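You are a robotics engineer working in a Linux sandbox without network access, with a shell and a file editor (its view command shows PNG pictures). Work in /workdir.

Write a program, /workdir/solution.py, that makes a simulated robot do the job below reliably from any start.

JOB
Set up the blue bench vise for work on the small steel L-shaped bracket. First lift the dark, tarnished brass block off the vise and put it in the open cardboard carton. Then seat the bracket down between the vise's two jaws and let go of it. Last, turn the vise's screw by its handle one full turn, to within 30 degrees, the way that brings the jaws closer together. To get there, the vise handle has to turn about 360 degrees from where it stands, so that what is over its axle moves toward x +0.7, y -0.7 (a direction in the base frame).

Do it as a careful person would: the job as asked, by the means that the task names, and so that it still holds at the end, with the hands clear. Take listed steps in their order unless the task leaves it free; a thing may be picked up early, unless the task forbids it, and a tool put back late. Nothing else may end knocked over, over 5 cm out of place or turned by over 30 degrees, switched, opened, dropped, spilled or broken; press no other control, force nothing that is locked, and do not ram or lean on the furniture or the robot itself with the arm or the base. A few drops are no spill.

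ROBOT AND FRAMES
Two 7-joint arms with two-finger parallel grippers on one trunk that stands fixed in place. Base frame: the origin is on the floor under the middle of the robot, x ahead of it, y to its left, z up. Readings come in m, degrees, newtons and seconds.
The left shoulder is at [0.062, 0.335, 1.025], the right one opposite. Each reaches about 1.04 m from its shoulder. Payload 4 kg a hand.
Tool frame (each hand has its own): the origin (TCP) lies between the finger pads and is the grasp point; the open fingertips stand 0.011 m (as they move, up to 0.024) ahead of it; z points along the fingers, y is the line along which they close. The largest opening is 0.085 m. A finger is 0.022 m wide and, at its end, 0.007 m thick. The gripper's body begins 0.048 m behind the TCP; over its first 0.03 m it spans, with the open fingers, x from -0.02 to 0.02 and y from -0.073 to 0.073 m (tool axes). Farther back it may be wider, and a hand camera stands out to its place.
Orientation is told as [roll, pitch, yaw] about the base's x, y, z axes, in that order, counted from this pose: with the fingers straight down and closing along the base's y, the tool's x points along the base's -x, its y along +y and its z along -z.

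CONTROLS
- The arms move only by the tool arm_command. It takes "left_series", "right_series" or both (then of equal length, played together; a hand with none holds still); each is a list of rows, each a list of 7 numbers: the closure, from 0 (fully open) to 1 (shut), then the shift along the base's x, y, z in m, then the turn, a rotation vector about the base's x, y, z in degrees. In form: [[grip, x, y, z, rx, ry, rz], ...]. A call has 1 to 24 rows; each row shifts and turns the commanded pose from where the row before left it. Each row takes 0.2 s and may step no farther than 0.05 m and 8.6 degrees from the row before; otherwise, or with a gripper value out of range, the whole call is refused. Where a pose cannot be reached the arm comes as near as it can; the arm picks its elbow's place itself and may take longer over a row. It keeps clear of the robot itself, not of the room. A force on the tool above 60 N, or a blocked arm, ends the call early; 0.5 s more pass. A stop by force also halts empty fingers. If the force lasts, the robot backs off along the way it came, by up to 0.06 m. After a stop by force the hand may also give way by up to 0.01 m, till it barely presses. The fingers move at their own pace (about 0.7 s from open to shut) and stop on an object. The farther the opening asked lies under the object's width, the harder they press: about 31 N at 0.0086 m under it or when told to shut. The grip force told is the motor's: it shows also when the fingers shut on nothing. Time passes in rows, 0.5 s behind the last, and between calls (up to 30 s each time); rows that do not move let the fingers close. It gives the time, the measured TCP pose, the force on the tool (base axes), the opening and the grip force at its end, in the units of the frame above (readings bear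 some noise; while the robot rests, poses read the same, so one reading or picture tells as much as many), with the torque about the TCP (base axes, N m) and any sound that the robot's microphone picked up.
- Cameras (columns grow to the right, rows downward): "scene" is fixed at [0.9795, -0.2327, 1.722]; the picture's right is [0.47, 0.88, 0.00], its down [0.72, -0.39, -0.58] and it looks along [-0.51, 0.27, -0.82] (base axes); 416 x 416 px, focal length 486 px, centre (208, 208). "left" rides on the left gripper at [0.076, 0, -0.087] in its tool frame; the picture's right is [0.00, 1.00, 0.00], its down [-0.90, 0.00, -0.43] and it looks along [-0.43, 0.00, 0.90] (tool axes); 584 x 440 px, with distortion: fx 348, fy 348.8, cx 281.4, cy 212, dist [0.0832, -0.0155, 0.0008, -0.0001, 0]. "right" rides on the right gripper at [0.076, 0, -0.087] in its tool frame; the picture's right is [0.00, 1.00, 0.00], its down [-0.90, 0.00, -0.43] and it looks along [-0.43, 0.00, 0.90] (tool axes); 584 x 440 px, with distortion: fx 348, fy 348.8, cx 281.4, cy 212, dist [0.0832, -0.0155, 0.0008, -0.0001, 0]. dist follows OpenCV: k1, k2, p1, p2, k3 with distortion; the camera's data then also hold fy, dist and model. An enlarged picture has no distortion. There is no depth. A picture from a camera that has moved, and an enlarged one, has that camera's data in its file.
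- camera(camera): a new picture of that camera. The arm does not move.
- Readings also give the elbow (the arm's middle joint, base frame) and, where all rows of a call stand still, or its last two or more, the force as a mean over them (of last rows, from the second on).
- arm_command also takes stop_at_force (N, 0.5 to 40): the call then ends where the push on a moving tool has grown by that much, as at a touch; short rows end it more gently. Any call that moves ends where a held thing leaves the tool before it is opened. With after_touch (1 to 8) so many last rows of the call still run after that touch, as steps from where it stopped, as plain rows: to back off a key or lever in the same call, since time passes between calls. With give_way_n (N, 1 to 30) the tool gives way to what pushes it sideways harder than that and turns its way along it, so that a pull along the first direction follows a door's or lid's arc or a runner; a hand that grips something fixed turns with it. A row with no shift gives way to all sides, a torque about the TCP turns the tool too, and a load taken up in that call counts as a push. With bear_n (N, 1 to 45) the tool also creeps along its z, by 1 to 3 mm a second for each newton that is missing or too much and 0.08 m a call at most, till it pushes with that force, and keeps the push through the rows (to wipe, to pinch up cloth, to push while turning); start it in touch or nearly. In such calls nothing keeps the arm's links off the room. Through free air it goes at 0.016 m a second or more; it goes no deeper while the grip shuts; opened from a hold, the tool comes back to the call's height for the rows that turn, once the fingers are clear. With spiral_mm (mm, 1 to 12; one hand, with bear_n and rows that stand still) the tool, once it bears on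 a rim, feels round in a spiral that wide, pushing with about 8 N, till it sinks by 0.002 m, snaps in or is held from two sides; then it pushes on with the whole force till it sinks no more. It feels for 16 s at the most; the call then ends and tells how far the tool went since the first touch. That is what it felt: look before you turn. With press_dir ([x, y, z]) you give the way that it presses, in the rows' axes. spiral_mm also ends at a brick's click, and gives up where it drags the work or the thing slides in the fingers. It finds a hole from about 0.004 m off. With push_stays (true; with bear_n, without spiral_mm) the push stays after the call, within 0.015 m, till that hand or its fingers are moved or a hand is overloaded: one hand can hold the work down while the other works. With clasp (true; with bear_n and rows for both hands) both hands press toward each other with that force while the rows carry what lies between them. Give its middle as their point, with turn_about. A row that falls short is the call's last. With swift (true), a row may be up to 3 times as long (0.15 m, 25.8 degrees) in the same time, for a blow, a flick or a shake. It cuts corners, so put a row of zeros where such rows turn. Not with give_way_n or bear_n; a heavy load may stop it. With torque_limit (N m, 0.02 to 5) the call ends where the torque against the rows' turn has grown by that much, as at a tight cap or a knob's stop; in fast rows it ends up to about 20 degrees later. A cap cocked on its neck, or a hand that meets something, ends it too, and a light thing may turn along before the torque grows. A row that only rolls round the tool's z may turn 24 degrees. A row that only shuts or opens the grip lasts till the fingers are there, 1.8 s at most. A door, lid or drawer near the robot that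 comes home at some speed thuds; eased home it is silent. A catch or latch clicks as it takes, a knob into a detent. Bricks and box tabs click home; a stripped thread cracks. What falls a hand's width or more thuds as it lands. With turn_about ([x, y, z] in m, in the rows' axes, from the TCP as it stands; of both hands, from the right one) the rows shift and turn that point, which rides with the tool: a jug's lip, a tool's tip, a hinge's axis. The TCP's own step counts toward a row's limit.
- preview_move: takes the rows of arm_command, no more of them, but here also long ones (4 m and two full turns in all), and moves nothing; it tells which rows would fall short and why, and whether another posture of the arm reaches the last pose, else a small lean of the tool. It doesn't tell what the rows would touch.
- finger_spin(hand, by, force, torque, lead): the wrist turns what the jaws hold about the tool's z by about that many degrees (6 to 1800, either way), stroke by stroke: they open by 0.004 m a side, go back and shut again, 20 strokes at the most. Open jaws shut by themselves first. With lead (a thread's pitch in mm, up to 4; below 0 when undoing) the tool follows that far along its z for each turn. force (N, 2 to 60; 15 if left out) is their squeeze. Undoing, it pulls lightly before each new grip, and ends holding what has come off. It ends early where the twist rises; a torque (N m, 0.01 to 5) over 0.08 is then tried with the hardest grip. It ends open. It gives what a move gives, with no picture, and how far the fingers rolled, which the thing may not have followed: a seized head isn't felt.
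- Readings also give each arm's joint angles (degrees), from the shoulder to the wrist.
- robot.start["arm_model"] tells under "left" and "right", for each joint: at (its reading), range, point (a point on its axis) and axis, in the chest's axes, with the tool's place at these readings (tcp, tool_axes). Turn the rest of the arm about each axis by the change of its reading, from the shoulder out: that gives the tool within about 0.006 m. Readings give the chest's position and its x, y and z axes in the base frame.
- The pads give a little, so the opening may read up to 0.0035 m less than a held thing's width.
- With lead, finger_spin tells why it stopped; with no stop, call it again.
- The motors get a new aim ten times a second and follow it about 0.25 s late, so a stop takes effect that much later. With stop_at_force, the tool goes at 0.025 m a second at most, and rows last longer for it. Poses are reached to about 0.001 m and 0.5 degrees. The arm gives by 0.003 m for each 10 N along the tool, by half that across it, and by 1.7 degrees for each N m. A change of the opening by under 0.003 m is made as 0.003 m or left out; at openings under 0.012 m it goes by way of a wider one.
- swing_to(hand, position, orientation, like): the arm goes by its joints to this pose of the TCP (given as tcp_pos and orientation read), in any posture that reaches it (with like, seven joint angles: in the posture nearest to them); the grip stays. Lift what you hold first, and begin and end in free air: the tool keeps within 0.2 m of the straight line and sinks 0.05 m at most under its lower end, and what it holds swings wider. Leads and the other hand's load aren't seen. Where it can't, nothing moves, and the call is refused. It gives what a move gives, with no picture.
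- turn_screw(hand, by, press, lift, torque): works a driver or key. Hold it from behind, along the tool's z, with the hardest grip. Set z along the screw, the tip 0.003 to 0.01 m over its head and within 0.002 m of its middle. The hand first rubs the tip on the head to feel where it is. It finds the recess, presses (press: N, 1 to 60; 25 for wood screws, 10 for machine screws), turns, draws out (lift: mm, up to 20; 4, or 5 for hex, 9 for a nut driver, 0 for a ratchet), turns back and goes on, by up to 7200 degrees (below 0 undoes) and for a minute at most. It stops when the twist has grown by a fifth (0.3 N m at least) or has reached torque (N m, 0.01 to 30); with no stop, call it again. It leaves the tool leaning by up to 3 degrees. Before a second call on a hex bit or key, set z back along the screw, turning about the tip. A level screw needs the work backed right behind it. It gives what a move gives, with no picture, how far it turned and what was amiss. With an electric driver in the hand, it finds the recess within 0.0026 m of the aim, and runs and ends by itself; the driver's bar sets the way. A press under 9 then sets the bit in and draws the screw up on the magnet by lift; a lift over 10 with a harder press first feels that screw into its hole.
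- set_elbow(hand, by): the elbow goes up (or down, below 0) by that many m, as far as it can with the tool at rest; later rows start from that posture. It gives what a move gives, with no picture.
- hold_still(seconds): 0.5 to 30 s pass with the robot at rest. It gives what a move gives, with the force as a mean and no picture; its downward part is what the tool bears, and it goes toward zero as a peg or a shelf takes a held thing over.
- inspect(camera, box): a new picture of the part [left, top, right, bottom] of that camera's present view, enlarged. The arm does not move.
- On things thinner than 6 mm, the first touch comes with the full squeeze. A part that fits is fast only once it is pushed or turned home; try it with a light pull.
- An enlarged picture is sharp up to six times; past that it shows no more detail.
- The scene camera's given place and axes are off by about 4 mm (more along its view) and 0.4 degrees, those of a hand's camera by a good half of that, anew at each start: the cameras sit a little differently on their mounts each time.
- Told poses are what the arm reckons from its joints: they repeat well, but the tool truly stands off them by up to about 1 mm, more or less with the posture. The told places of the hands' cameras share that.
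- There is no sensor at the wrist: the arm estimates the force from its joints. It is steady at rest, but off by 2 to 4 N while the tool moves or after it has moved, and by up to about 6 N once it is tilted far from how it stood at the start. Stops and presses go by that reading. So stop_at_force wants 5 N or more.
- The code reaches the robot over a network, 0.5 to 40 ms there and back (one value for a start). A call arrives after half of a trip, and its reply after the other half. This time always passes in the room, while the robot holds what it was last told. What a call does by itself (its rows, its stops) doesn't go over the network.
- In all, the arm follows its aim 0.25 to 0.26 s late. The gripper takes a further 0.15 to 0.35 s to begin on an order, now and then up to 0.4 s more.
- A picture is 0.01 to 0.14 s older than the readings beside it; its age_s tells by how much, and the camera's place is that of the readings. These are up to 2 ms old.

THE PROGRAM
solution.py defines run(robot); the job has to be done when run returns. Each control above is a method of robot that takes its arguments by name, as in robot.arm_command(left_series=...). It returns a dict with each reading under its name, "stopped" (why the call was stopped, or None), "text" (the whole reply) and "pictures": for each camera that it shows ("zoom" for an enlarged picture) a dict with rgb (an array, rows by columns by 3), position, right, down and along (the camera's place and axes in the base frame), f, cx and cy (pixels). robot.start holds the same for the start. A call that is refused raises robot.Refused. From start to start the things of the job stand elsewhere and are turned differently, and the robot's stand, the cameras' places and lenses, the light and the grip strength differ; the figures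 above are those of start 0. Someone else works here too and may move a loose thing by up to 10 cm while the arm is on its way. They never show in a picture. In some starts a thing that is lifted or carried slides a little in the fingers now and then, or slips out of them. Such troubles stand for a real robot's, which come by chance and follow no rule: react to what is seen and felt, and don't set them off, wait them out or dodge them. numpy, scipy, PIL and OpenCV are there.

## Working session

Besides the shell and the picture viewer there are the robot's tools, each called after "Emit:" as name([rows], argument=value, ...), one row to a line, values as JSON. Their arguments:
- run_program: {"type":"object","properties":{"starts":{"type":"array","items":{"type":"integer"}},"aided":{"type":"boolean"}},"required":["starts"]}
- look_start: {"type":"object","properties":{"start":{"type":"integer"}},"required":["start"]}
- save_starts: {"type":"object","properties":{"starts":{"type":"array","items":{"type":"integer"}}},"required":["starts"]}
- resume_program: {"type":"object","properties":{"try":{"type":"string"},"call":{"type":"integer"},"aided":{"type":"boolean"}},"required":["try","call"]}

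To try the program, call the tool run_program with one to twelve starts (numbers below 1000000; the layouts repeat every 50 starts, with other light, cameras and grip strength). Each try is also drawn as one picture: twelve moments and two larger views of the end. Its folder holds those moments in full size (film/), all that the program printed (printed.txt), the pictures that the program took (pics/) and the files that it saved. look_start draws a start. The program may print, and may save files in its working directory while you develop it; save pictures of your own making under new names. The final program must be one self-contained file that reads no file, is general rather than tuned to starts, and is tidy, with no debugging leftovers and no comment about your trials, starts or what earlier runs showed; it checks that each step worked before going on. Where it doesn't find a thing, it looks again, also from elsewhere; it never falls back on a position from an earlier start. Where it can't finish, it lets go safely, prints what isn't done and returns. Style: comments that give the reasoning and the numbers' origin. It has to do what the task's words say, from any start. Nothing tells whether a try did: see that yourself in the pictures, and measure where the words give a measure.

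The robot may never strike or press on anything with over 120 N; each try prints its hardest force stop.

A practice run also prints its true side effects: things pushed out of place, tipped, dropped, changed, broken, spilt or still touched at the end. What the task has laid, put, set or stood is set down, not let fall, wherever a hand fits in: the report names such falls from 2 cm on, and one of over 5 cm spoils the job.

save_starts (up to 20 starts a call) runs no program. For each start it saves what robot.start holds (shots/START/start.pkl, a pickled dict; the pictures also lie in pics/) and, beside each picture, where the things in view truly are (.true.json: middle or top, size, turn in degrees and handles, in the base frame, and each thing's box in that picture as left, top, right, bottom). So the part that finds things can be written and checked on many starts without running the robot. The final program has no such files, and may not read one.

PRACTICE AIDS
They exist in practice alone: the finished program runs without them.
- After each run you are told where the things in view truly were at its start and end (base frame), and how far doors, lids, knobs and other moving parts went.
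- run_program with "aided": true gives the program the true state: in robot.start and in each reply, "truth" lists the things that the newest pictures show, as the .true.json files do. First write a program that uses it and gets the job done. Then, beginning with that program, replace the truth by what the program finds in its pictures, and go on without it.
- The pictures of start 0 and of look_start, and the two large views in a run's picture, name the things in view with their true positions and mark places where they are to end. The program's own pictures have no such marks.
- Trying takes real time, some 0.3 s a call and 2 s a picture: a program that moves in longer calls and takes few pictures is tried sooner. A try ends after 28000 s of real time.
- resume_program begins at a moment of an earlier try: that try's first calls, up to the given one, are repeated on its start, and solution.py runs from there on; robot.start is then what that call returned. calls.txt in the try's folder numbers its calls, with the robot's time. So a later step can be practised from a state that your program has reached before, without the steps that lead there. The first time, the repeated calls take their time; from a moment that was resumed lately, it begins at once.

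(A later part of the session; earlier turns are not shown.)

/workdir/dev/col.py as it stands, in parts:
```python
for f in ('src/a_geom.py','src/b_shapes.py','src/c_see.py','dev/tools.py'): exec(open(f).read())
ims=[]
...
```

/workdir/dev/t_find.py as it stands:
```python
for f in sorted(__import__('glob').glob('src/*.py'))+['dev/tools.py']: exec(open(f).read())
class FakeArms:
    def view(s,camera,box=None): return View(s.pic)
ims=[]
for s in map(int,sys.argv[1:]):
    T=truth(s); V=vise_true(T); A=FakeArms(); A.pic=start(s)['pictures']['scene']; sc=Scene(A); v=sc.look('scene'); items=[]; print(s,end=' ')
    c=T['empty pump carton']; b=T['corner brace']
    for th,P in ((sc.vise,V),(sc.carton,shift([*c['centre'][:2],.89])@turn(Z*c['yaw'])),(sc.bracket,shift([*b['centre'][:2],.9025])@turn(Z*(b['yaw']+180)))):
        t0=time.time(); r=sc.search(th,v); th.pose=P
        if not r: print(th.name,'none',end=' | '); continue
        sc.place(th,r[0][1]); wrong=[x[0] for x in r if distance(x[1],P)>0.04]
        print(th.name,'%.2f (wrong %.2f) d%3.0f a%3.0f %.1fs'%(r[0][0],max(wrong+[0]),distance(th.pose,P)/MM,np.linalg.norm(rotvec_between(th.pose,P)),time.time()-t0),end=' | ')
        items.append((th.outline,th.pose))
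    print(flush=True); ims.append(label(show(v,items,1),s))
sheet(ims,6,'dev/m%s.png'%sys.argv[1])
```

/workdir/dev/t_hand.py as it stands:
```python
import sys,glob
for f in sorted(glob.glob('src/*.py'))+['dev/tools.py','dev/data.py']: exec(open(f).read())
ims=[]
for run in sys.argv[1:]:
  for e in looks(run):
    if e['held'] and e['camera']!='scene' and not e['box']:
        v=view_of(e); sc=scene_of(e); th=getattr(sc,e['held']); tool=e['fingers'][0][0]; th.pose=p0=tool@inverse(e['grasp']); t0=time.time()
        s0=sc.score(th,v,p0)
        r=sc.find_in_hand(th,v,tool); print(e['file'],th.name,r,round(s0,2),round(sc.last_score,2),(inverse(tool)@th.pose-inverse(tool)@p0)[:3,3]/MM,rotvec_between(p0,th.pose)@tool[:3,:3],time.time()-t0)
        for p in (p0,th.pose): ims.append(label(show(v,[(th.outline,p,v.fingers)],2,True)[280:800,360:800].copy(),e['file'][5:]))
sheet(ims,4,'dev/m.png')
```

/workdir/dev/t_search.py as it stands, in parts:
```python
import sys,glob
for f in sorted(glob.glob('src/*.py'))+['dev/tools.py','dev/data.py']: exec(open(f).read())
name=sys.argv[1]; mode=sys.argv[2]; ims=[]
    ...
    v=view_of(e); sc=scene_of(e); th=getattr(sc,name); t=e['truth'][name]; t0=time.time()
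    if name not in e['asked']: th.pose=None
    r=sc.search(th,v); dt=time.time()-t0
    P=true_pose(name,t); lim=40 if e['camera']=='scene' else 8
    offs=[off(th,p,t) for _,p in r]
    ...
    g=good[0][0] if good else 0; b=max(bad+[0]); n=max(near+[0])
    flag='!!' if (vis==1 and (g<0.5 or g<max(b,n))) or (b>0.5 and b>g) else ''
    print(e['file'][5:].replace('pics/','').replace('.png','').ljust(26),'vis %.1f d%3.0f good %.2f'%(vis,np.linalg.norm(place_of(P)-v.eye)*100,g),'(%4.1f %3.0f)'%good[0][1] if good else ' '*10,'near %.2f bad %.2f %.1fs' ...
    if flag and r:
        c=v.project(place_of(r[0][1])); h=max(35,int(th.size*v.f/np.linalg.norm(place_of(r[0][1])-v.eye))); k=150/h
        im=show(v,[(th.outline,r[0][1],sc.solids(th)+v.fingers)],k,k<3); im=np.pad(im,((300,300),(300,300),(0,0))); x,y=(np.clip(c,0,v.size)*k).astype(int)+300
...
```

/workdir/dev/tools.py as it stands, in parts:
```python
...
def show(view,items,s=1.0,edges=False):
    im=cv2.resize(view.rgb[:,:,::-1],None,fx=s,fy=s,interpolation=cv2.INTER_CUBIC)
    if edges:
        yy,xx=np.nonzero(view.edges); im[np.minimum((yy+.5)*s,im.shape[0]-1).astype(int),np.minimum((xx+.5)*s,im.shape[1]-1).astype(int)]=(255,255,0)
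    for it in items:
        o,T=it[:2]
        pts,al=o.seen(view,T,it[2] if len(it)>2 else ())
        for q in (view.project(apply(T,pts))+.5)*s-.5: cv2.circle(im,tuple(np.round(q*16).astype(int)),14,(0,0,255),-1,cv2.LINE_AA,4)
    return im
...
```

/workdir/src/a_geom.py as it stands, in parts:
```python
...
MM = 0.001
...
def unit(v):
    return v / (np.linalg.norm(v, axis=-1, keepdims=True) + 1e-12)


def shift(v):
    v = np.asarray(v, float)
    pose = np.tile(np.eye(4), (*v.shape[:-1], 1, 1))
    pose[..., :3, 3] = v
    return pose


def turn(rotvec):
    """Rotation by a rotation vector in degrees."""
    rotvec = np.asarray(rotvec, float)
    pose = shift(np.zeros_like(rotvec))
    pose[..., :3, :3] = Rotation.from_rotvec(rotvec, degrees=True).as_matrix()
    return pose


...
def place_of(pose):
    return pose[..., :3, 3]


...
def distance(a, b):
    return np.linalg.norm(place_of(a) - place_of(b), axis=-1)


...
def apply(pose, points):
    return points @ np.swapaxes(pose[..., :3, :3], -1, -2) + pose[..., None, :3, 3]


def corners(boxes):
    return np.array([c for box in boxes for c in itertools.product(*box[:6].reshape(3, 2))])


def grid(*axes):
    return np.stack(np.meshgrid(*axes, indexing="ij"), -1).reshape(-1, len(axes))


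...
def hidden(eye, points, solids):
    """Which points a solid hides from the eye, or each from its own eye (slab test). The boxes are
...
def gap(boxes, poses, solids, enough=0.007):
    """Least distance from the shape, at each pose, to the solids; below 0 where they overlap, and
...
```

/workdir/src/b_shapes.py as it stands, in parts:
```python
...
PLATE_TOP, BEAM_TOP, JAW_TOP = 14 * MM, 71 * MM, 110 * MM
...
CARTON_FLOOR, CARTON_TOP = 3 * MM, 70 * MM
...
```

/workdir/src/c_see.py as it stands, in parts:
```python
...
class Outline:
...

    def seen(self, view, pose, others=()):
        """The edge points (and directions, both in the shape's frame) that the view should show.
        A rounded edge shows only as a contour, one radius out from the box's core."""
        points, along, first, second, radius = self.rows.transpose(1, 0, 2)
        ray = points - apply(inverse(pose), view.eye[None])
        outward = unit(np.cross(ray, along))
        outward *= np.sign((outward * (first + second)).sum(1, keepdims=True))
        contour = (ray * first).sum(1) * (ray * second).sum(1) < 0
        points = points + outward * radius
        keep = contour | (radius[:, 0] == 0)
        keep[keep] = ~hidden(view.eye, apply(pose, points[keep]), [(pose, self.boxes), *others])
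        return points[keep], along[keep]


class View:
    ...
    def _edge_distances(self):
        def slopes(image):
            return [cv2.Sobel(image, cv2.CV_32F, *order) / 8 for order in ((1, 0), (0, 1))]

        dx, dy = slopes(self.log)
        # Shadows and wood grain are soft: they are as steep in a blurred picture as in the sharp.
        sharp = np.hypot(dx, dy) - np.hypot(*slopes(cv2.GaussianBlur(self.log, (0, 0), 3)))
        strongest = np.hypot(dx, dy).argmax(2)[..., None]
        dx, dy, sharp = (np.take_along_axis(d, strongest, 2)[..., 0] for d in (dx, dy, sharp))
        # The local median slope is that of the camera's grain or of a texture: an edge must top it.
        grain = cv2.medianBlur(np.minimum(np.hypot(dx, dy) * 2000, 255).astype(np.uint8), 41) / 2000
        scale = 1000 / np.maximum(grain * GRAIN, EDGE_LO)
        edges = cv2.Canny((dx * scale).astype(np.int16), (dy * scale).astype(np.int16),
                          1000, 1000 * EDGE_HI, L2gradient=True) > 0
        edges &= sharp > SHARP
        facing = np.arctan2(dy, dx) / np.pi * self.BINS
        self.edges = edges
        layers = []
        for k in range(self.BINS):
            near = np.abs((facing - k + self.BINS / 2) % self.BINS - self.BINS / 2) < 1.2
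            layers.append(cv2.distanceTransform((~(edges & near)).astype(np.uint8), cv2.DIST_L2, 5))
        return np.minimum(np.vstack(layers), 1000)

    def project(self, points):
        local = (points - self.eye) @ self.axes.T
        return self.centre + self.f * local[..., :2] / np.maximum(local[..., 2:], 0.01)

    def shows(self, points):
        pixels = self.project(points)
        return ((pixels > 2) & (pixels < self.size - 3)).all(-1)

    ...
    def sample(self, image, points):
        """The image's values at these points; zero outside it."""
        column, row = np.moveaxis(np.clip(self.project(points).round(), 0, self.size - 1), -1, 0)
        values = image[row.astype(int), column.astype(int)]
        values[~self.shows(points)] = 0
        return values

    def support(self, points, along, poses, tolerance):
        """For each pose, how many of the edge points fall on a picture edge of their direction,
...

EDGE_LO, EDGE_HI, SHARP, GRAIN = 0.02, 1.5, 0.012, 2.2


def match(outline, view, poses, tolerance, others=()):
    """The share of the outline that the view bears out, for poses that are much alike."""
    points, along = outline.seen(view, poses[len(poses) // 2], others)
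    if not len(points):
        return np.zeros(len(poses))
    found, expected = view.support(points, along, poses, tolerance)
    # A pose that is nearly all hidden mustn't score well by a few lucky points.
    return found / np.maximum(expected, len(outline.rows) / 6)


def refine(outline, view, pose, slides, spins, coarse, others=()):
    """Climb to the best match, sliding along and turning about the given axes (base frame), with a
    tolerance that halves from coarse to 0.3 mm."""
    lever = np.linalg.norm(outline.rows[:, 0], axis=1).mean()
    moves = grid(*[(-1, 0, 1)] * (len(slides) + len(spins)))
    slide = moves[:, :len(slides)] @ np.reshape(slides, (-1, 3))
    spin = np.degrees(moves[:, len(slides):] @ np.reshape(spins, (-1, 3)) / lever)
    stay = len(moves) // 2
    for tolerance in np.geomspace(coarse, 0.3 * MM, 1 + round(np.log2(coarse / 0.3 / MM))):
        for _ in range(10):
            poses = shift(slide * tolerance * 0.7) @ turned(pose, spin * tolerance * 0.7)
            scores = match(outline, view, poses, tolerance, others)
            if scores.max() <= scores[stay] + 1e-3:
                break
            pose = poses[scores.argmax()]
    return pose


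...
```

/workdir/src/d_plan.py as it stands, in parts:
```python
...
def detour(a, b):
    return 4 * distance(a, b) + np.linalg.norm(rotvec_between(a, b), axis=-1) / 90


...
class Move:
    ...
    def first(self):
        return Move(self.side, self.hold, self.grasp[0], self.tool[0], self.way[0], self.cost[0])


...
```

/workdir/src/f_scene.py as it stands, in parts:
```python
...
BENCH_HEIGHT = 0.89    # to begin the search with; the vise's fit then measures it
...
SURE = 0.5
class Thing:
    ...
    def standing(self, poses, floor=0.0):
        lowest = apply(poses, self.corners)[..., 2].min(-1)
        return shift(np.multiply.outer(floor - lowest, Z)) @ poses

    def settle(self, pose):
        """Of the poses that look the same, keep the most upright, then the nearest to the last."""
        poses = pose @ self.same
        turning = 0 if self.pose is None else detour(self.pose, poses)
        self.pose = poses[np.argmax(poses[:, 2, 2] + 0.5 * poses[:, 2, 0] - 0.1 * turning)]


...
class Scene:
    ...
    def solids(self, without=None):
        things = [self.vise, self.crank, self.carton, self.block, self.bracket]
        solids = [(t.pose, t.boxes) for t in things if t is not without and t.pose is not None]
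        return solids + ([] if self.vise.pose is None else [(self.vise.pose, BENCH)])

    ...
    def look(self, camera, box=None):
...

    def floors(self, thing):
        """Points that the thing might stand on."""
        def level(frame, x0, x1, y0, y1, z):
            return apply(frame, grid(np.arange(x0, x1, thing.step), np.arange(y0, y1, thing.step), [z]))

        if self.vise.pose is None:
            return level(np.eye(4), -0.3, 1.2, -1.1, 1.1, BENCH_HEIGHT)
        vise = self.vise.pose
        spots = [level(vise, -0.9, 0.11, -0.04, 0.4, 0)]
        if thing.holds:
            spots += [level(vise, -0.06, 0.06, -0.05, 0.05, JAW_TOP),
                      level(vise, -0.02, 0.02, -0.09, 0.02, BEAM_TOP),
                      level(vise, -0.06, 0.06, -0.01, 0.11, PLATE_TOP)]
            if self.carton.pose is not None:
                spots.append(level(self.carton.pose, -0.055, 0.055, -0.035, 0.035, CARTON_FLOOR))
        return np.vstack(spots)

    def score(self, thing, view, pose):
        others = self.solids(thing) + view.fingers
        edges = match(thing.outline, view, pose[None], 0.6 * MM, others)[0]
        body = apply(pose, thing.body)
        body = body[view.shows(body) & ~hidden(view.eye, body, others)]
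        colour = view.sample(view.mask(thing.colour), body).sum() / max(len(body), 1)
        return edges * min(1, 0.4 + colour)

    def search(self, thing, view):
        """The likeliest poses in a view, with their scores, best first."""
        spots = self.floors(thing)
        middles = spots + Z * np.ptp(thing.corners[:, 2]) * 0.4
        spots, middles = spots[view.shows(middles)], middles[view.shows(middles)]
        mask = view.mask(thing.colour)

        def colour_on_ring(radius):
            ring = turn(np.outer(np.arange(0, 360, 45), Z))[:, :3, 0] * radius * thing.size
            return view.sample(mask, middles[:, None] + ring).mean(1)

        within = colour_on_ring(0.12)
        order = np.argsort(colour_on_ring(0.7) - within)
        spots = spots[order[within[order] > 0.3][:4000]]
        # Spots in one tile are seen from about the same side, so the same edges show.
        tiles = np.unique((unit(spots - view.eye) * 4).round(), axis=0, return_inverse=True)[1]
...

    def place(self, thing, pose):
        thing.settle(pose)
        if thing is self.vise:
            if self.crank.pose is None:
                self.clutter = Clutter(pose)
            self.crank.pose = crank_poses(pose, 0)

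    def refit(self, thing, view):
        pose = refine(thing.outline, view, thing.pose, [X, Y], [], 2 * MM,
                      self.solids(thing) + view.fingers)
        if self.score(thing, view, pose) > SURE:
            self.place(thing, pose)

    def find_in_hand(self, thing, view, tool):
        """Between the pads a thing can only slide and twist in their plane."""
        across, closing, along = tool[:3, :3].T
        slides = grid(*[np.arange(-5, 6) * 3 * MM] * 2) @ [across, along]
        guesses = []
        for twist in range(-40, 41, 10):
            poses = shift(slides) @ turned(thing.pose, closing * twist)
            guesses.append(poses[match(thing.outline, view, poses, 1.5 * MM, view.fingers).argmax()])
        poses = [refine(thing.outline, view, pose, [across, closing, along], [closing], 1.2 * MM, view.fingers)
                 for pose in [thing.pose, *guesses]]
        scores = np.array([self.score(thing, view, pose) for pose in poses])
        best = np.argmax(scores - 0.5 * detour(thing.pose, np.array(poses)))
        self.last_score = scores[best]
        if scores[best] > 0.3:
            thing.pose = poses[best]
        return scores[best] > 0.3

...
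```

View /workdir/dev/m.png

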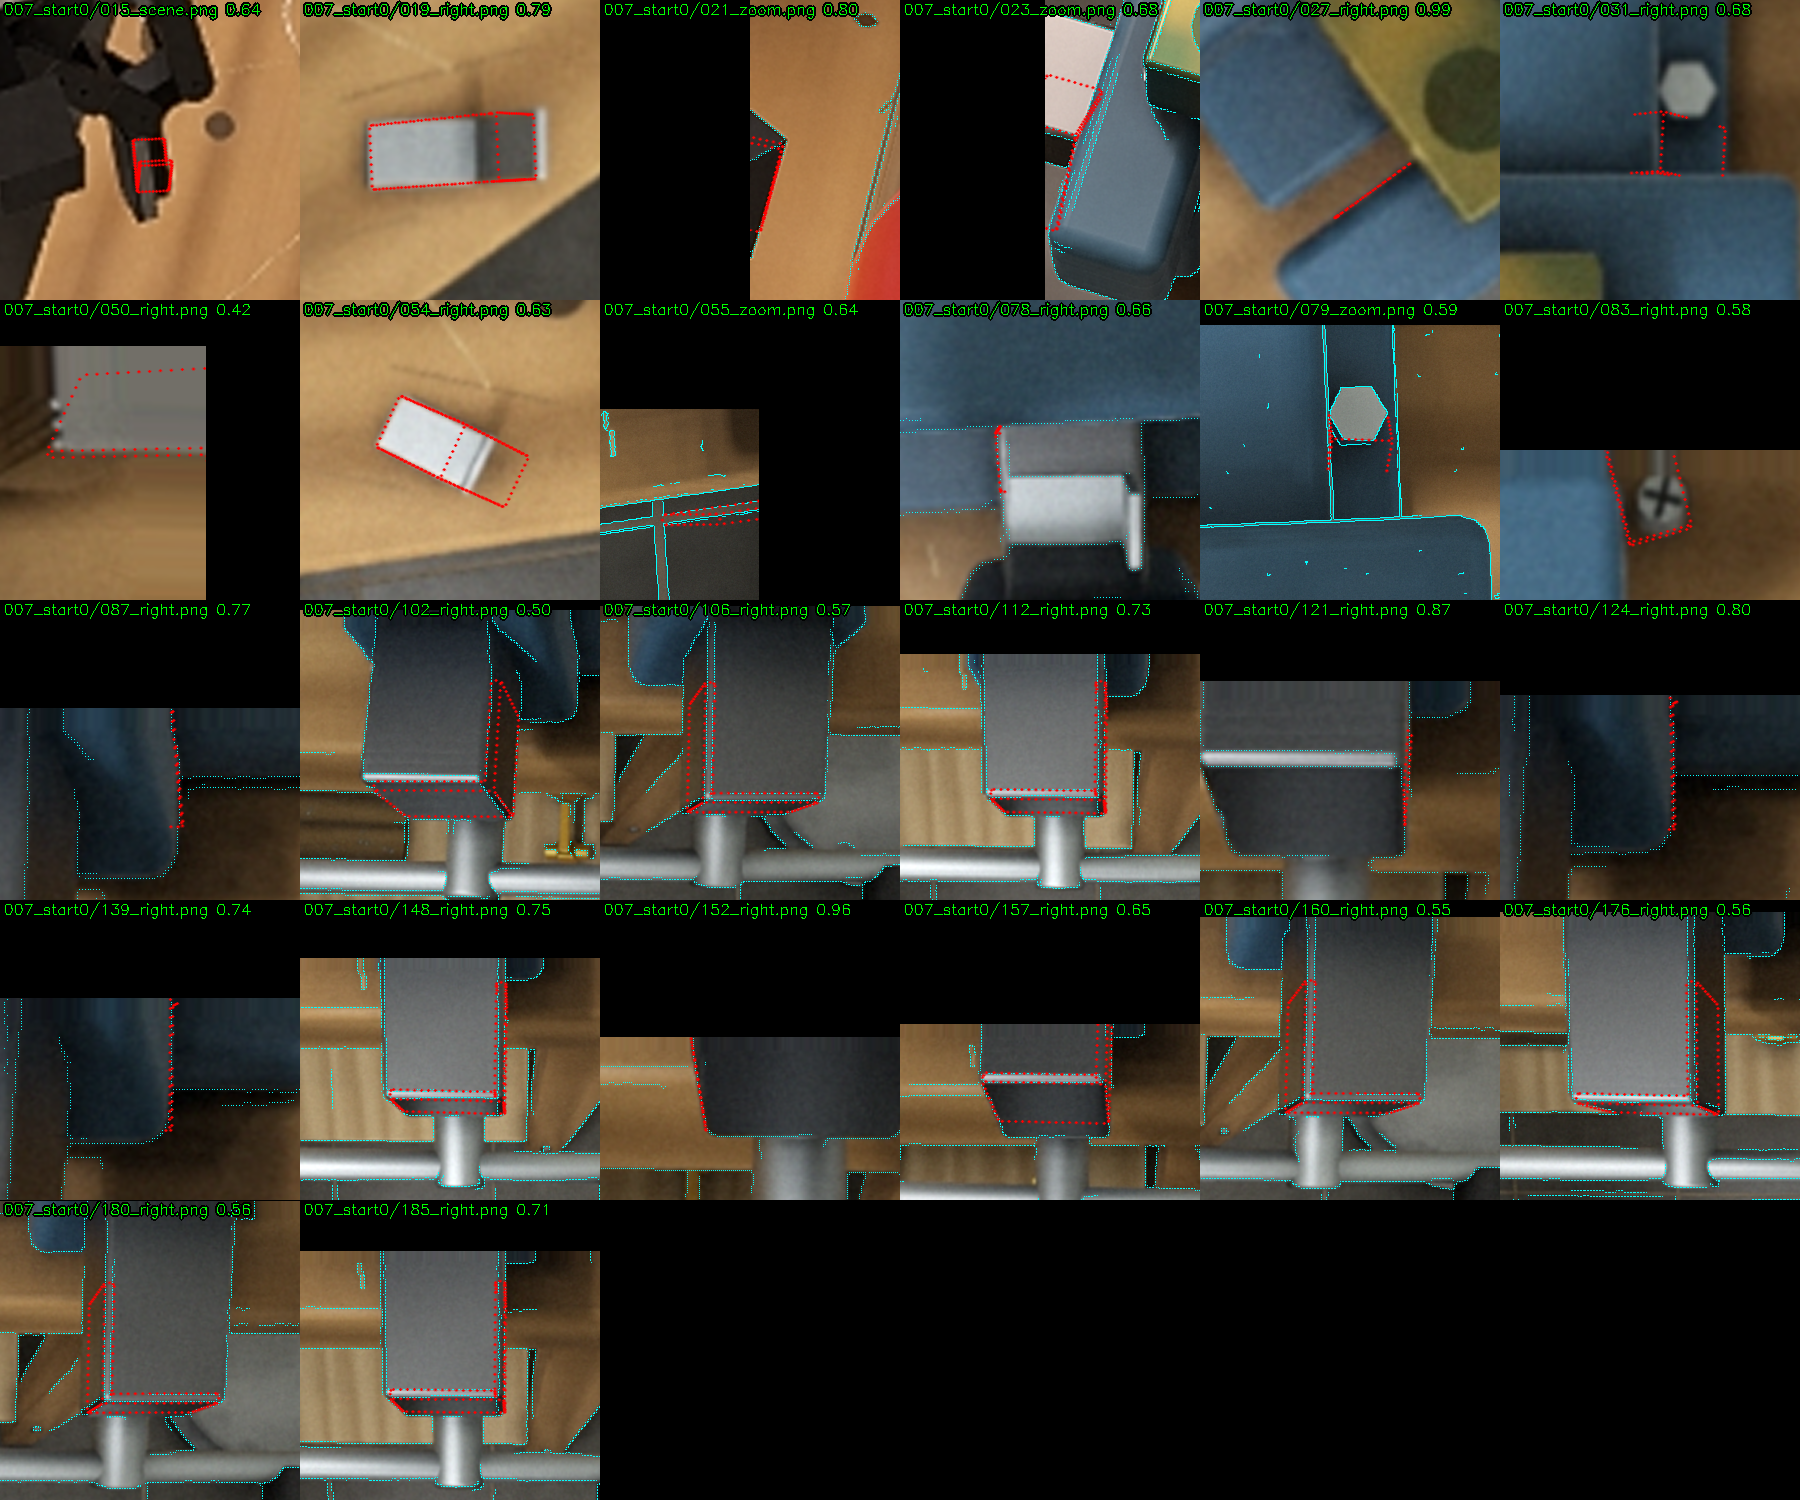

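```bash
cd /workdir && python - <<'EOF'
p='src/c_see.py'; s=open(p).read()
old=s[s.index("        # The local median slope"):s.index("        facing = ")]
new='''        # The camera's grain is alike in all greys, so in logarithms it grows toward the dark. Most
        # pixels show only grain, and an edge must be twice as steep.
        brightness = np.exp(self.log).mean(2)
        grain = np.quantile(np.hypot(dx, dy) * brightness, 0.3) / brightness
        scale = 1000 / np.maximum(grain * GRAIN, EDGE_LO)
        edges = cv2.Canny((dx * scale).astype(np.int16), (dy * scale).astype(np.int16),
                          1000, 1000 * EDGE_HI, L2gradient=True) > 0
        edges &= sharp > SHARP
'''
s=s.replace(old,new).replace("0.02, 1.5, 0.012, 2.2","0.02, 1.5, 0.012, 2.0")
old=s[s.index("    def seen("):s.index("        points, along, first, second, radius =")]
s=s.replace(old,'''    def seen(self, view, pose):
        """The edge points (and directions, both in the shape's frame) that face the view. A rounded
        edge shows only as a contour, one radius out from the box's core."""
''')
s=s.replace("[(pose, self.boxes), *others])","[(pose, self.boxes)])")
old=s[s.index("def match("):s.index("def refine(")]
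s=s.replace(old,'''def match(outline, view, poses, tolerance, others=(), least=0.5):
    """The share of the outline that the view bears out, for poses that are much alike. What other
    solids hide doesn't count; but at least a given share should show, since a few lucky points
    prove nothing."""
    pose = poses[len(poses) // 2]
    points, along = outline.seen(view, pose)
    free = ~hidden(view.eye, apply(pose, points), others)
    if not free.any():
        return np.zeros(len(poses))
    found, expected = view.support(points[free], along[free], poses, tolerance)
    return found / np.maximum(expected, least * len(points))


''')
open(p,'w').write(s)

p='src/f_scene.py'; s=open(p).read()
old=s[s.index("    def floors("):s.index("    def place(self, thing, pose)")]
new='''    def floors(self, thing):
        """Points that the thing might stand on."""
        def level(frame, x0, x1, y0, y1, z):
            return apply(frame, grid(np.arange(x0, x1, thing.step), np.arange(y0, y1, thing.step), [z]))

        if self.vise.pose is None:
            return level(np.eye(4), -0.3, 1.2, -1.1, 1.1, BENCH_HEIGHT)
        vise = self.vise.pose
        spots = [level(vise, -0.9, 0.11, -0.04, 0.4, 0)]
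        if thing.holds:
            spots += [level(vise, -0.05, 0.05, -0.05, 0.05, JAW_TOP),
                      level(vise, -0.015, 0.016, -0.015, 0.016, BEAM_TOP),
                      level(vise, -0.055, 0.056, -0.01, 0.11, PLATE_TOP)]
            if self.carton.pose is not None:
                spots.append(level(self.carton.pose, -0.055, 0.055, -0.035, 0.035, CARTON_FLOOR))
        return np.vstack(spots)

    def others(self, thing):
        """The solids that can hide the thing or be in its way."""
        return [] if thing is self.vise else self.solids(thing)

    def score(self, thing, view, pose, least=0.8):
        others = self.others(thing) + view.fingers
        edges = match(thing.outline, view, pose[None], 0.6 * MM, others, least)[0]
        body = apply(pose, thing.body)
        body = body[view.shows(body) & ~hidden(view.eye, body, others)]
        colour = view.sample(view.mask(thing.colour), body).sum() / max(len(body), 1)
        return edges * min(1, 0.4 + colour)

    def search(self, thing, view):
        """The likeliest poses in a view, with their scores, best first."""
        others = self.others(thing) + view.fingers
        spots = self.floors(thing)
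        middles = spots + Z * np.ptp(thing.corners[:, 2]) * 0.4
        mask = view.mask(thing.colour)

        def colour_on_ring(radius):
            ring = turn(np.outer(np.arange(0, 360, 45), Z))[:, :3, 0] * radius * thing.size
            return view.sample(mask, middles[:, None] + ring).mean(1)

        within = colour_on_ring(0.12)
        order = np.argsort(colour_on_ring(0.7) - within)
        order = order[within[order] > 0.3]
        spots = spots[order[~hidden(view.eye, middles[order], others if thing.holds else [])][:3000]]
        # Spots in one tile are seen from about the same side, so the same edges show.
        tiles = np.unique((unit(spots - view.eye) * 4).round(), axis=0, return_inverse=True)[1]
        yaws = np.arange(0, 180 if thing in (self.carton, self.block) else 360, 12)
        found = []
        for tile, rest, yaw in itertools.product(np.unique(tiles), thing.rests, yaws):
            poses = shift(spots[tiles == tile]) @ thing.standing(turn(Z * yaw) @ rest)
            scores = match(thing.outline, view, poses, thing.step * 0.4, least=0.8)
            found += [(scores[i], poses[i]) for i in np.argsort(scores)[-3:]]
        guesses = [] if thing.pose is None else [thing.pose]
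        for _, pose in sorted(found, key=lambda pair: -pair[0]):
            if len(guesses) < 24 and all(detour(pose, guess) > 0.2 for guess in guesses):
                guesses.append(pose)
        slides = [X, Y, Z] if thing is self.vise else [X, Y]
        poses = [refine(thing.outline, view, pose, slides, [Z], thing.step * 0.4, others)
                 for pose in guesses]
        return sorted(((self.score(thing, view, pose), pose) for pose in poses
                       if gap(thing.boxes, pose[None], others)[0] > -4 * MM), key=lambda pair: -pair[0])

    def find(self, thing, camera, view=None):
        """Look for the thing in a picture, enlarging the likeliest places if it shows small."""
        view = view or self.look(camera)
        tried = []
        for score, pose in self.search(thing, view):
            if len(tried) == 3 or score < 0.25 or any(distance(pose, p) < thing.size for p in tried):
                continue
            tried.append(pose)
            span = thing.size * view.f / np.linalg.norm(place_of(pose) - view.eye)
            if span < 130:
                half = max(0.9 * span, 35)
                middle = np.clip(view.project(place_of(pose)), half, view.size - half)
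                box = np.r_[middle - half, middle + half].round().astype(int).tolist()
                score, pose = (self.search(thing, self.look(camera, box)) or [(0, pose)])[0]
            if score > SURE:
                self.place(thing, pose)
                return True
        return False

'''
s=s.replace(old,new)
s=s.replace("scores = np.array([self.score(thing, view, pose) for pose in poses])","scores = np.array([self.score(thing, view, pose, 0.3) for pose in poses])")
s=s.replace("""2 * MM,
                      self.solids(thing) + view.fingers)
        if self.score(thing, view, pose) > SURE:""","""2 * MM,
                      self.solids(thing) + view.fingers)
        if self.score(thing, view, pose, 0.5) > SURE:""")
open(p,'w').write(s)
p='dev/tools.py'; s=open(p).read()
s=s.replace("pts,al=o.seen(view,T,it[2] if len(it)>2 else ())","pts,al=o.seen(view,T); pts=pts[~hidden(view.eye,apply(T,pts),it[2] if len(it)>2 else ())]")
open(p,'w').write(s)
EOF
export OMP_NUM_THREADS=1; python dev/t_search.py bracket all runs/007_start0 | head -24 & python dev/t_find.py $(seq 0 11) > /tmp/o1; wait; cat /tmp/o1; python dev/t_hand.py runs/007_start0;  python dev/t_search.py block all runs/007_start0 | head -14
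```

```text
007_start0/014_right       vis 1.0 d 40 good 0.61 ( 2.1   2) near 0.00 bad 0.58 1.8s 
007_start0/015_scene       vis 1.0 d 96 good 0.00            near 0.00 bad 0.65 2.9s !!
007_start0/019_right       vis 1.0 d 33 good 0.76 ( 3.0   1) near 0.82 bad 0.55 1.5s !!
007_start0/020_scene       vis 1.0 d 96 good 0.58 (10.3   7) near 0.00 bad 0.68 3.0s !!
007_start0/021_zoom        vis 0.0 d 96 good 0.00            near 0.00 bad 0.70 1.7s !!
007_start0/022_scene       vis 1.0 d 96 good 0.53 (10.2   6) near 0.00 bad 0.60 2.9s !!
007_start0/023_zoom        vis 0.0 d 96 good 0.00            near 0.00 bad 0.52 0.9s !!
007_start0/027_right       vis 1.0 d 45 good 0.00            near 0.00 bad 0.56 1.7s !!
007_start0/031_right       vis 0.4 d 40 good 0.00            near 0.00 bad 0.44 1.6s 
007_start0/041_right       vis 1.0 d 29 good 0.80 ( 1.9   0) near 0.60 bad 0.57 1.1s 
007_start0/050_right       vis 1.0 d 30 good 0.00            near 0.00 bad 0.27 1.3s !!
007_start0/054_right       vis 1.0 d 27 good 0.56 ( 2.1   1) near 0.63 bad 0.30 1.1s !!
007_start0/055_zoom        vis 0.0 d 27 good 0.00 ( 0.0   0) near 0.00 bad 0.34 0.5s 
007_start0/059_right       vis 1.0 d 20 good 0.79 ( 2.3   1) near 0.51 bad 0.28 1.1s 
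007_start0/078_right       vis 1.0 d 20 good 0.67 ( 2.6   1) near 0.52 bad 0.53 1.7s 
007_start0/079_zoom        vis 0.0 d 20 good 0.00 ( 1.6   6) near 0.00 bad 0.46 0.4s 
007_start0/083_right       vis 0.4 d 25 good 0.00            near 0.00 bad 0.45 0.6s 
007_start0/087_right       vis 0.0 d 20 good 0.00            near 0.00 bad 0.28 0.6s 
007_start0/102_right       vis 0.0 d 19 good 0.00            near 0.00 bad 0.33 0.7s 
007_start0/106_right       vis 0.0 d 17 good 0.00            near 0.00 bad 0.23 0.5s 
007_start0/112_right       vis 0.0 d 17 good 0.00            near 0.00 bad 0.18 0.6s 
007_start0/115_right       vis 0.0 d 16 good 0.00            near 0.00 bad 0.00 0.1s 
007_start0/121_right       vis 0.0 d 20 good 0.00            near 0.00 bad 0.18 0.6s 
007_start0/124_right       vis 0.0 d 20 good 0.00            near 0.00 bad 0.27 0.6s 
0 vise 0.62 (wrong 0.35) d  9 a  1 0.5s | carton 0.60 (wrong 0.41) d 13 a  2 1.2s | bracket 0.72 (wrong 0.72) d594 a 32 3.0s | 
1 vise 0.56 (wrong 0.24) d  4 a  1 0.5s | carton 0.55 (wrong 0.42) d  4 a  0 1.1s | bracket 0.75 (wrong 0.75) d738 a168 3.0s | 
2 vise 0.53 (wrong 0.31) d 16 a  1 0.8s | carton 0.54 (wrong 0.34) d 13 a  2 0.8s | bracket 0.61 (wrong 0.61) d223 a136 2.8s | 
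3 vise 0.57 (wrong 0.32) d 10 a  1 0.6s | carton 0.62 (wrong 0.38) d 14 a  1 1.0s | bracket 0.78 (wrong 0.78) d700 a147 2.9s | 
4 vise 0.65 (wrong 0.41) d  9 a  0 0.5s | carton 0.62 (wrong 0.46) d 19 a  2 1.1s | bracket 0.72 (wrong 0.72) d834 a 62 3.1s | 
5 vise 0.53 (wrong 0.31) d  6 a  1 0.7s | carton 0.60 (wrong 0.35) d  2 a  1 0.9s | bracket 0.59 (wrong 0.59) d337 a103 2.9s | 
6 vise 0.69 (wrong 0.36) d 13 a  0 0.6s | carton 0.61 (wrong 0.39) d 16 a  1 1.0s | bracket 0.72 (wrong 0.72) d664 a 64 3.0s | 
7 vise 0.61 (wrong 0.25) d  9 a  0 0.6s | carton 0.62 (wrong 0.46) d 11 a  1 1.0s | bracket 0.71 (wrong 0.60) d 33 a174 2.9s | 
8 vise 0.53 (wrong 0.34) d  9 a  0 0.5s | carton 0.54 (wrong 0.37) d 12 a  1 1.1s | bracket 0.77 (wrong 0.77) d391 a135 2.9s | 
9 vise 0.61 (wrong 0.30) d  6 a  0 0.5s | carton 0.55 (wrong 0.50) d  8 a  1 1.1s | bracket 0.71 (wrong 0.71) d741 a 32 2.9s | 
10 vise 0.59 (wrong 0.32) d  4 a  1 0.6s | carton 0.64 (wrong 0.42) d  6 a  1 1.0s | bracket 0.62 (wrong 0.62) d225 a 49 2.9s | 
11 vise 0.57 (wrong 0.33) d 19 a  0 0.6s | carton 0.50 (wrong 0.37) d 18 a  0 0.9s | bracket 0.61 (wrong 0.61) d297 a106 2.9s | 
runs/007_start0/pics/041_right.png block True 0.2 0.9 [-1.89  1.68  0.84] [ 0.  0. -0.] 0.11854147911071777
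runs/007_start0/pics/070_right.png bracket True 0.25 0.83 [ 1.47  0.84 -3.99] [-0.     -3.8032  0.    ] 0.19998407363891602
007_start0/014_right       vis 1.0 d 21 good 0.92 ( 2.4   0) near 0.00 bad 0.55 0.4s 
007_start0/015_scene       vis 1.0 d 75 good 0.13 (38.4  11) near 0.40 bad 0.27 0.3s !!
007_start0/019_right       vis 0.0 d 43 good 0.00            near 0.00 bad 0.50 0.4s 
007_start0/020_scene       vis 1.0 d 75 good 0.00            near 0.40 bad 0.30 0.5s !!
007_start0/021_zoom        vis 0.0 d 75 good 0.00            near 0.00 bad 0.00 0.0s 
007_start0/022_scene       vis 1.0 d 75 good 0.00            near 0.40 bad 0.25 0.4s !!
007_start0/023_zoom        vis 1.0 d 75 good 0.00            near 0.42 bad 0.28 0.3s !!
007_start0/027_right       vis 1.0 d 27 good 0.85 ( 2.3   0) near 0.29 bad 0.63 0.4s 
007_start0/031_right       vis 1.0 d 20 good 0.90 ( 2.1   0) near 0.00 bad 0.35 0.4s 
007_start0/050_right       vis 1.0 d 24 good 0.57 ( 2.4   0) near 0.64 bad 0.49 0.5s !!
007_start0/054_right       vis 1.0 d 31 good 0.82 ( 1.4   0) near 0.15 bad 0.35 0.5s 
007_start0/055_zoom        vis 0.0 d 31 good 0.00            near 0.00 bad 0.11 0.4s 
007_start0/059_right       vis 0.4 d 26 good 0.00            near 0.00 bad 0.26 0.4s 
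007_start0/070_right       vis 0.0 d 47 good 0.00            near 0.00 bad 0.12 0.3s Traceback (most recent call last):
  File "/workdir/dev/t_search.py", line 19, in <module>
    print(e['file'][5:].replace('pics/','').replace('.png','').ljust(26),'vis %.1f d%3.0f good %.2f'%(vis,np.linalg.norm(place_of(P)-v.eye)*100,g),'(%4.1f %3.0f)'%good[0][1] if good else ' '*10,'near %.2f bad %.2f %.1fs'%(n,b,dt),flag,flush=True)
    ~~~~~^^^^^^^^^^^^^^^^^^^^^^^^^^^^^^^^^^^^^^^^^^^^^^^^^^^^^^^^^^^^^^^^^^^^^^^^^^^^^^^^^^^^^^^^^^^^^^^^^^^^^^^^^^^^^^^^^^^^^^^^^^^^^^^^^^^^^^^^^^^^^^^^^^^^^^^^^^^^^^^^^^^^^^^^^^^^^^^^^^^^^^^^^^^^^^^^^^^^^^^^^^^^^^^^^^^^^^^^^^^^^^^^^^^^^^^^^^^^^
BrokenPipeError: [Errno 32] Broken pipe
Exception ignored on flushing sys.stdout:
BrokenPipeError: [Errno 32] Broken pipe
Traceback (most recent call last):
  File "/workdir/dev/t_search.py", line 19, in <module>
    print(e['file'][5:].replace('pics/','').replace('.png','').ljust(26),'vis %.1f d%3.0f good %.2f'%(vis,np.linalg.norm(place_of(P)-v.eye)*100,g),'(%4.1f %3.0f)'%good[0][1] if good else ' '*10,'near %.2f bad %.2f %.1fs'%(n,b,dt),flag,flush=True)
    ~~~~~^^^^^^^^^^^^^^^^^^^^^^^^^^^^^^^^^^^^^^^^^^^^^^^^^^^^^^^^^^^^^^^^^^^^^^^^^^^^^^^^^^^^^^^^^^^^^^^^^^^^^^^^^^^^^^^^^^^^^^^^^^^^^^^^^^^^^^^^^^^^^^^^^^^^^^^^^^^^^^^^^^^^^^^^^^^^^^^^^^^^^^^^^^^^^^^^^^^^^^^^^^^^^^^^^^^^^^^^^^^^^^^^^^^^^^^^^^^^^
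BrokenPipeError: [Errno 32] Broken pipe
Exception ignored on flushing sys.stdout:
BrokenPipeError: [Errno 32] Broken pipe
```

```bash
cd /workdir && python - <<'EOF'
p='src/f_scene.py'; s=open(p).read()
s=s.replace("""            if len(guesses) < 24 and all(detour(pose, guess) > 0.2 for guess in guesses):
                guesses.append(pose)
""","""            if len(guesses) < 24 and all(thing.apart(pose, guess) > 2 * thing.step for guess in guesses):
                guesses.append(pose)
""")
s=s.replace('''    def settle(self, pose):''','''    def apart(self, a, b):
        """How far the corners lie apart between two poses, at the most."""
        return np.linalg.norm(apply(a, self.corners) - apply(b, self.corners), axis=-1).max(-1)

    def settle(self, pose):''')
open(p,'w').write(s)
p='dev/t_search.py'; s=open(p).read()
s=s.replace("    if name not in e['asked']: th.pose=None\n","    th.pose=None\n    if e['n']>int(os.environ.get('N',9999)): continue\n")
s=s.replace("flag='!!' if","flag='!!' if max(b,n)>float(os.environ.get('T',9)) or")
s=s.replace("        c=v.project(place_of(r[0][1]))","        r=[x for x in r if x[0]!=g] or r\n        c=v.project(place_of(r[0][1]))")
open(p,'w').write(s)
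EOF
export OMP_NUM_THREADS=1 N=70 T=0.45; python dev/t_search.py block all runs/007_start0; cp dev/m.png dev/m0.png;  python dev/t_search.py bracket all runs/007_start0; python -c "
import cv2,numpy as np
cv2.imwrite('dev/m.png',np.vstack([cv2.imread('dev/m0.png'),cv2.imread('dev/m.png')]))"
```

```text
007_start0/014_right       vis 1.0 d 21 good 0.92 ( 2.3   0) near 0.30 bad 0.55 0.4s !!
007_start0/015_scene       vis 1.0 d 75 good 0.13 (38.4  11) near 0.40 bad 0.30 0.3s !!
007_start0/019_right       vis 0.0 d 43 good 0.00            near 0.00 bad 0.50 0.3s !!
007_start0/020_scene       vis 1.0 d 75 good 0.00            near 0.40 bad 0.30 0.3s !!
007_start0/021_zoom        vis 0.0 d 75 good 0.00            near 0.00 bad 0.00 0.0s 
007_start0/022_scene       vis 1.0 d 75 good 0.57 ( 6.2   0) near 0.40 bad 0.24 0.4s 
007_start0/023_zoom        vis 1.0 d 75 good 0.80 ( 7.1   0) near 0.42 bad 0.28 0.3s 
007_start0/027_right       vis 1.0 d 27 good 0.85 ( 2.3   0) near 0.29 bad 0.63 0.4s !!
007_start0/031_right       vis 1.0 d 20 good 0.90 ( 2.2   1) near 0.00 bad 0.47 0.4s !!
007_start0/050_right       vis 1.0 d 24 good 0.68 ( 4.6   1) near 0.00 bad 0.48 0.4s !!
007_start0/054_right       vis 1.0 d 31 good 0.82 ( 1.3   0) near 0.54 bad 0.35 0.4s !!
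007_start0/055_zoom        vis 0.0 d 31 good 0.00            near 0.00 bad 0.11 0.3s 
007_start0/059_right       vis 0.4 d 26 good 0.00            near 0.00 bad 0.26 0.3s 
007_start0/070_right       vis 0.0 d 47 good 0.00            near 0.00 bad 0.12 0.2s 
007_start0/078_right       vis 0.0 d 47 good 0.00            near 0.00 bad 0.00 0.0s 
007_start0/079_zoom        vis 0.0 d 47 good 0.00            near 0.00 bad 0.00 0.0s 
007_start0/083_right       vis 0.0 d 54 good 0.00            near 0.00 bad 0.00 0.0s 
007_start0/087_right       vis 0.0 d 53 good 0.00            near 0.00 bad 0.00 0.0s 
007_start0/014_right       vis 1.0 d 40 good 0.61 ( 2.1   2) near 0.00 bad 0.58 1.7s !!
007_start0/015_scene       vis 1.0 d 96 good 0.00            near 0.00 bad 0.65 3.0s !!
007_start0/019_right       vis 1.0 d 33 good 0.74 ( 3.0   1) near 0.82 bad 0.56 1.5s !!
007_start0/020_scene       vis 1.0 d 96 good 0.58 (10.3   7) near 0.00 bad 0.68 3.2s !!
007_start0/021_zoom        vis 0.0 d 96 good 0.00            near 0.00 bad 0.70 1.7s !!
007_start0/022_scene       vis 1.0 d 96 good 0.53 (10.2   6) near 0.00 bad 0.60 2.9s !!
007_start0/023_zoom        vis 0.0 d 96 good 0.00            near 0.00 bad 0.52 0.9s !!
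007_start0/027_right       vis 1.0 d 45 good 0.00            near 0.00 bad 0.56 1.6s !!
007_start0/031_right       vis 0.4 d 40 good 0.00            near 0.00 bad 0.48 1.6s !!
007_start0/041_right       vis 1.0 d 29 good 0.80 ( 1.9   0) near 0.60 bad 0.57 1.1s !!
007_start0/050_right       vis 1.0 d 30 good 0.00            near 0.00 bad 0.34 1.3s !!
007_start0/054_right       vis 1.0 d 27 good 0.56 ( 2.3   0) near 0.63 bad 0.00 1.1s !!
007_start0/055_zoom        vis 0.0 d 27 good 0.00            near 0.00 bad 0.34 0.5s 
007_start0/059_right       vis 1.0 d 20 good 0.80 ( 2.3   0) near 0.51 bad 0.42 1.0s !!
007_start0/078_right       vis 1.0 d 20 good 0.67 ( 2.6   0) near 0.53 bad 0.56 1.7s !!
007_start0/079_zoom        vis 0.0 d 20 good 0.00            near 0.00 bad 0.54 0.4s !!
007_start0/083_right       vis 0.4 d 25 good 0.00            near 0.00 bad 0.46 0.6s !!
007_start0/087_right       vis 0.0 d 20 good 0.00            near 0.00 bad 0.28 0.6s 
```

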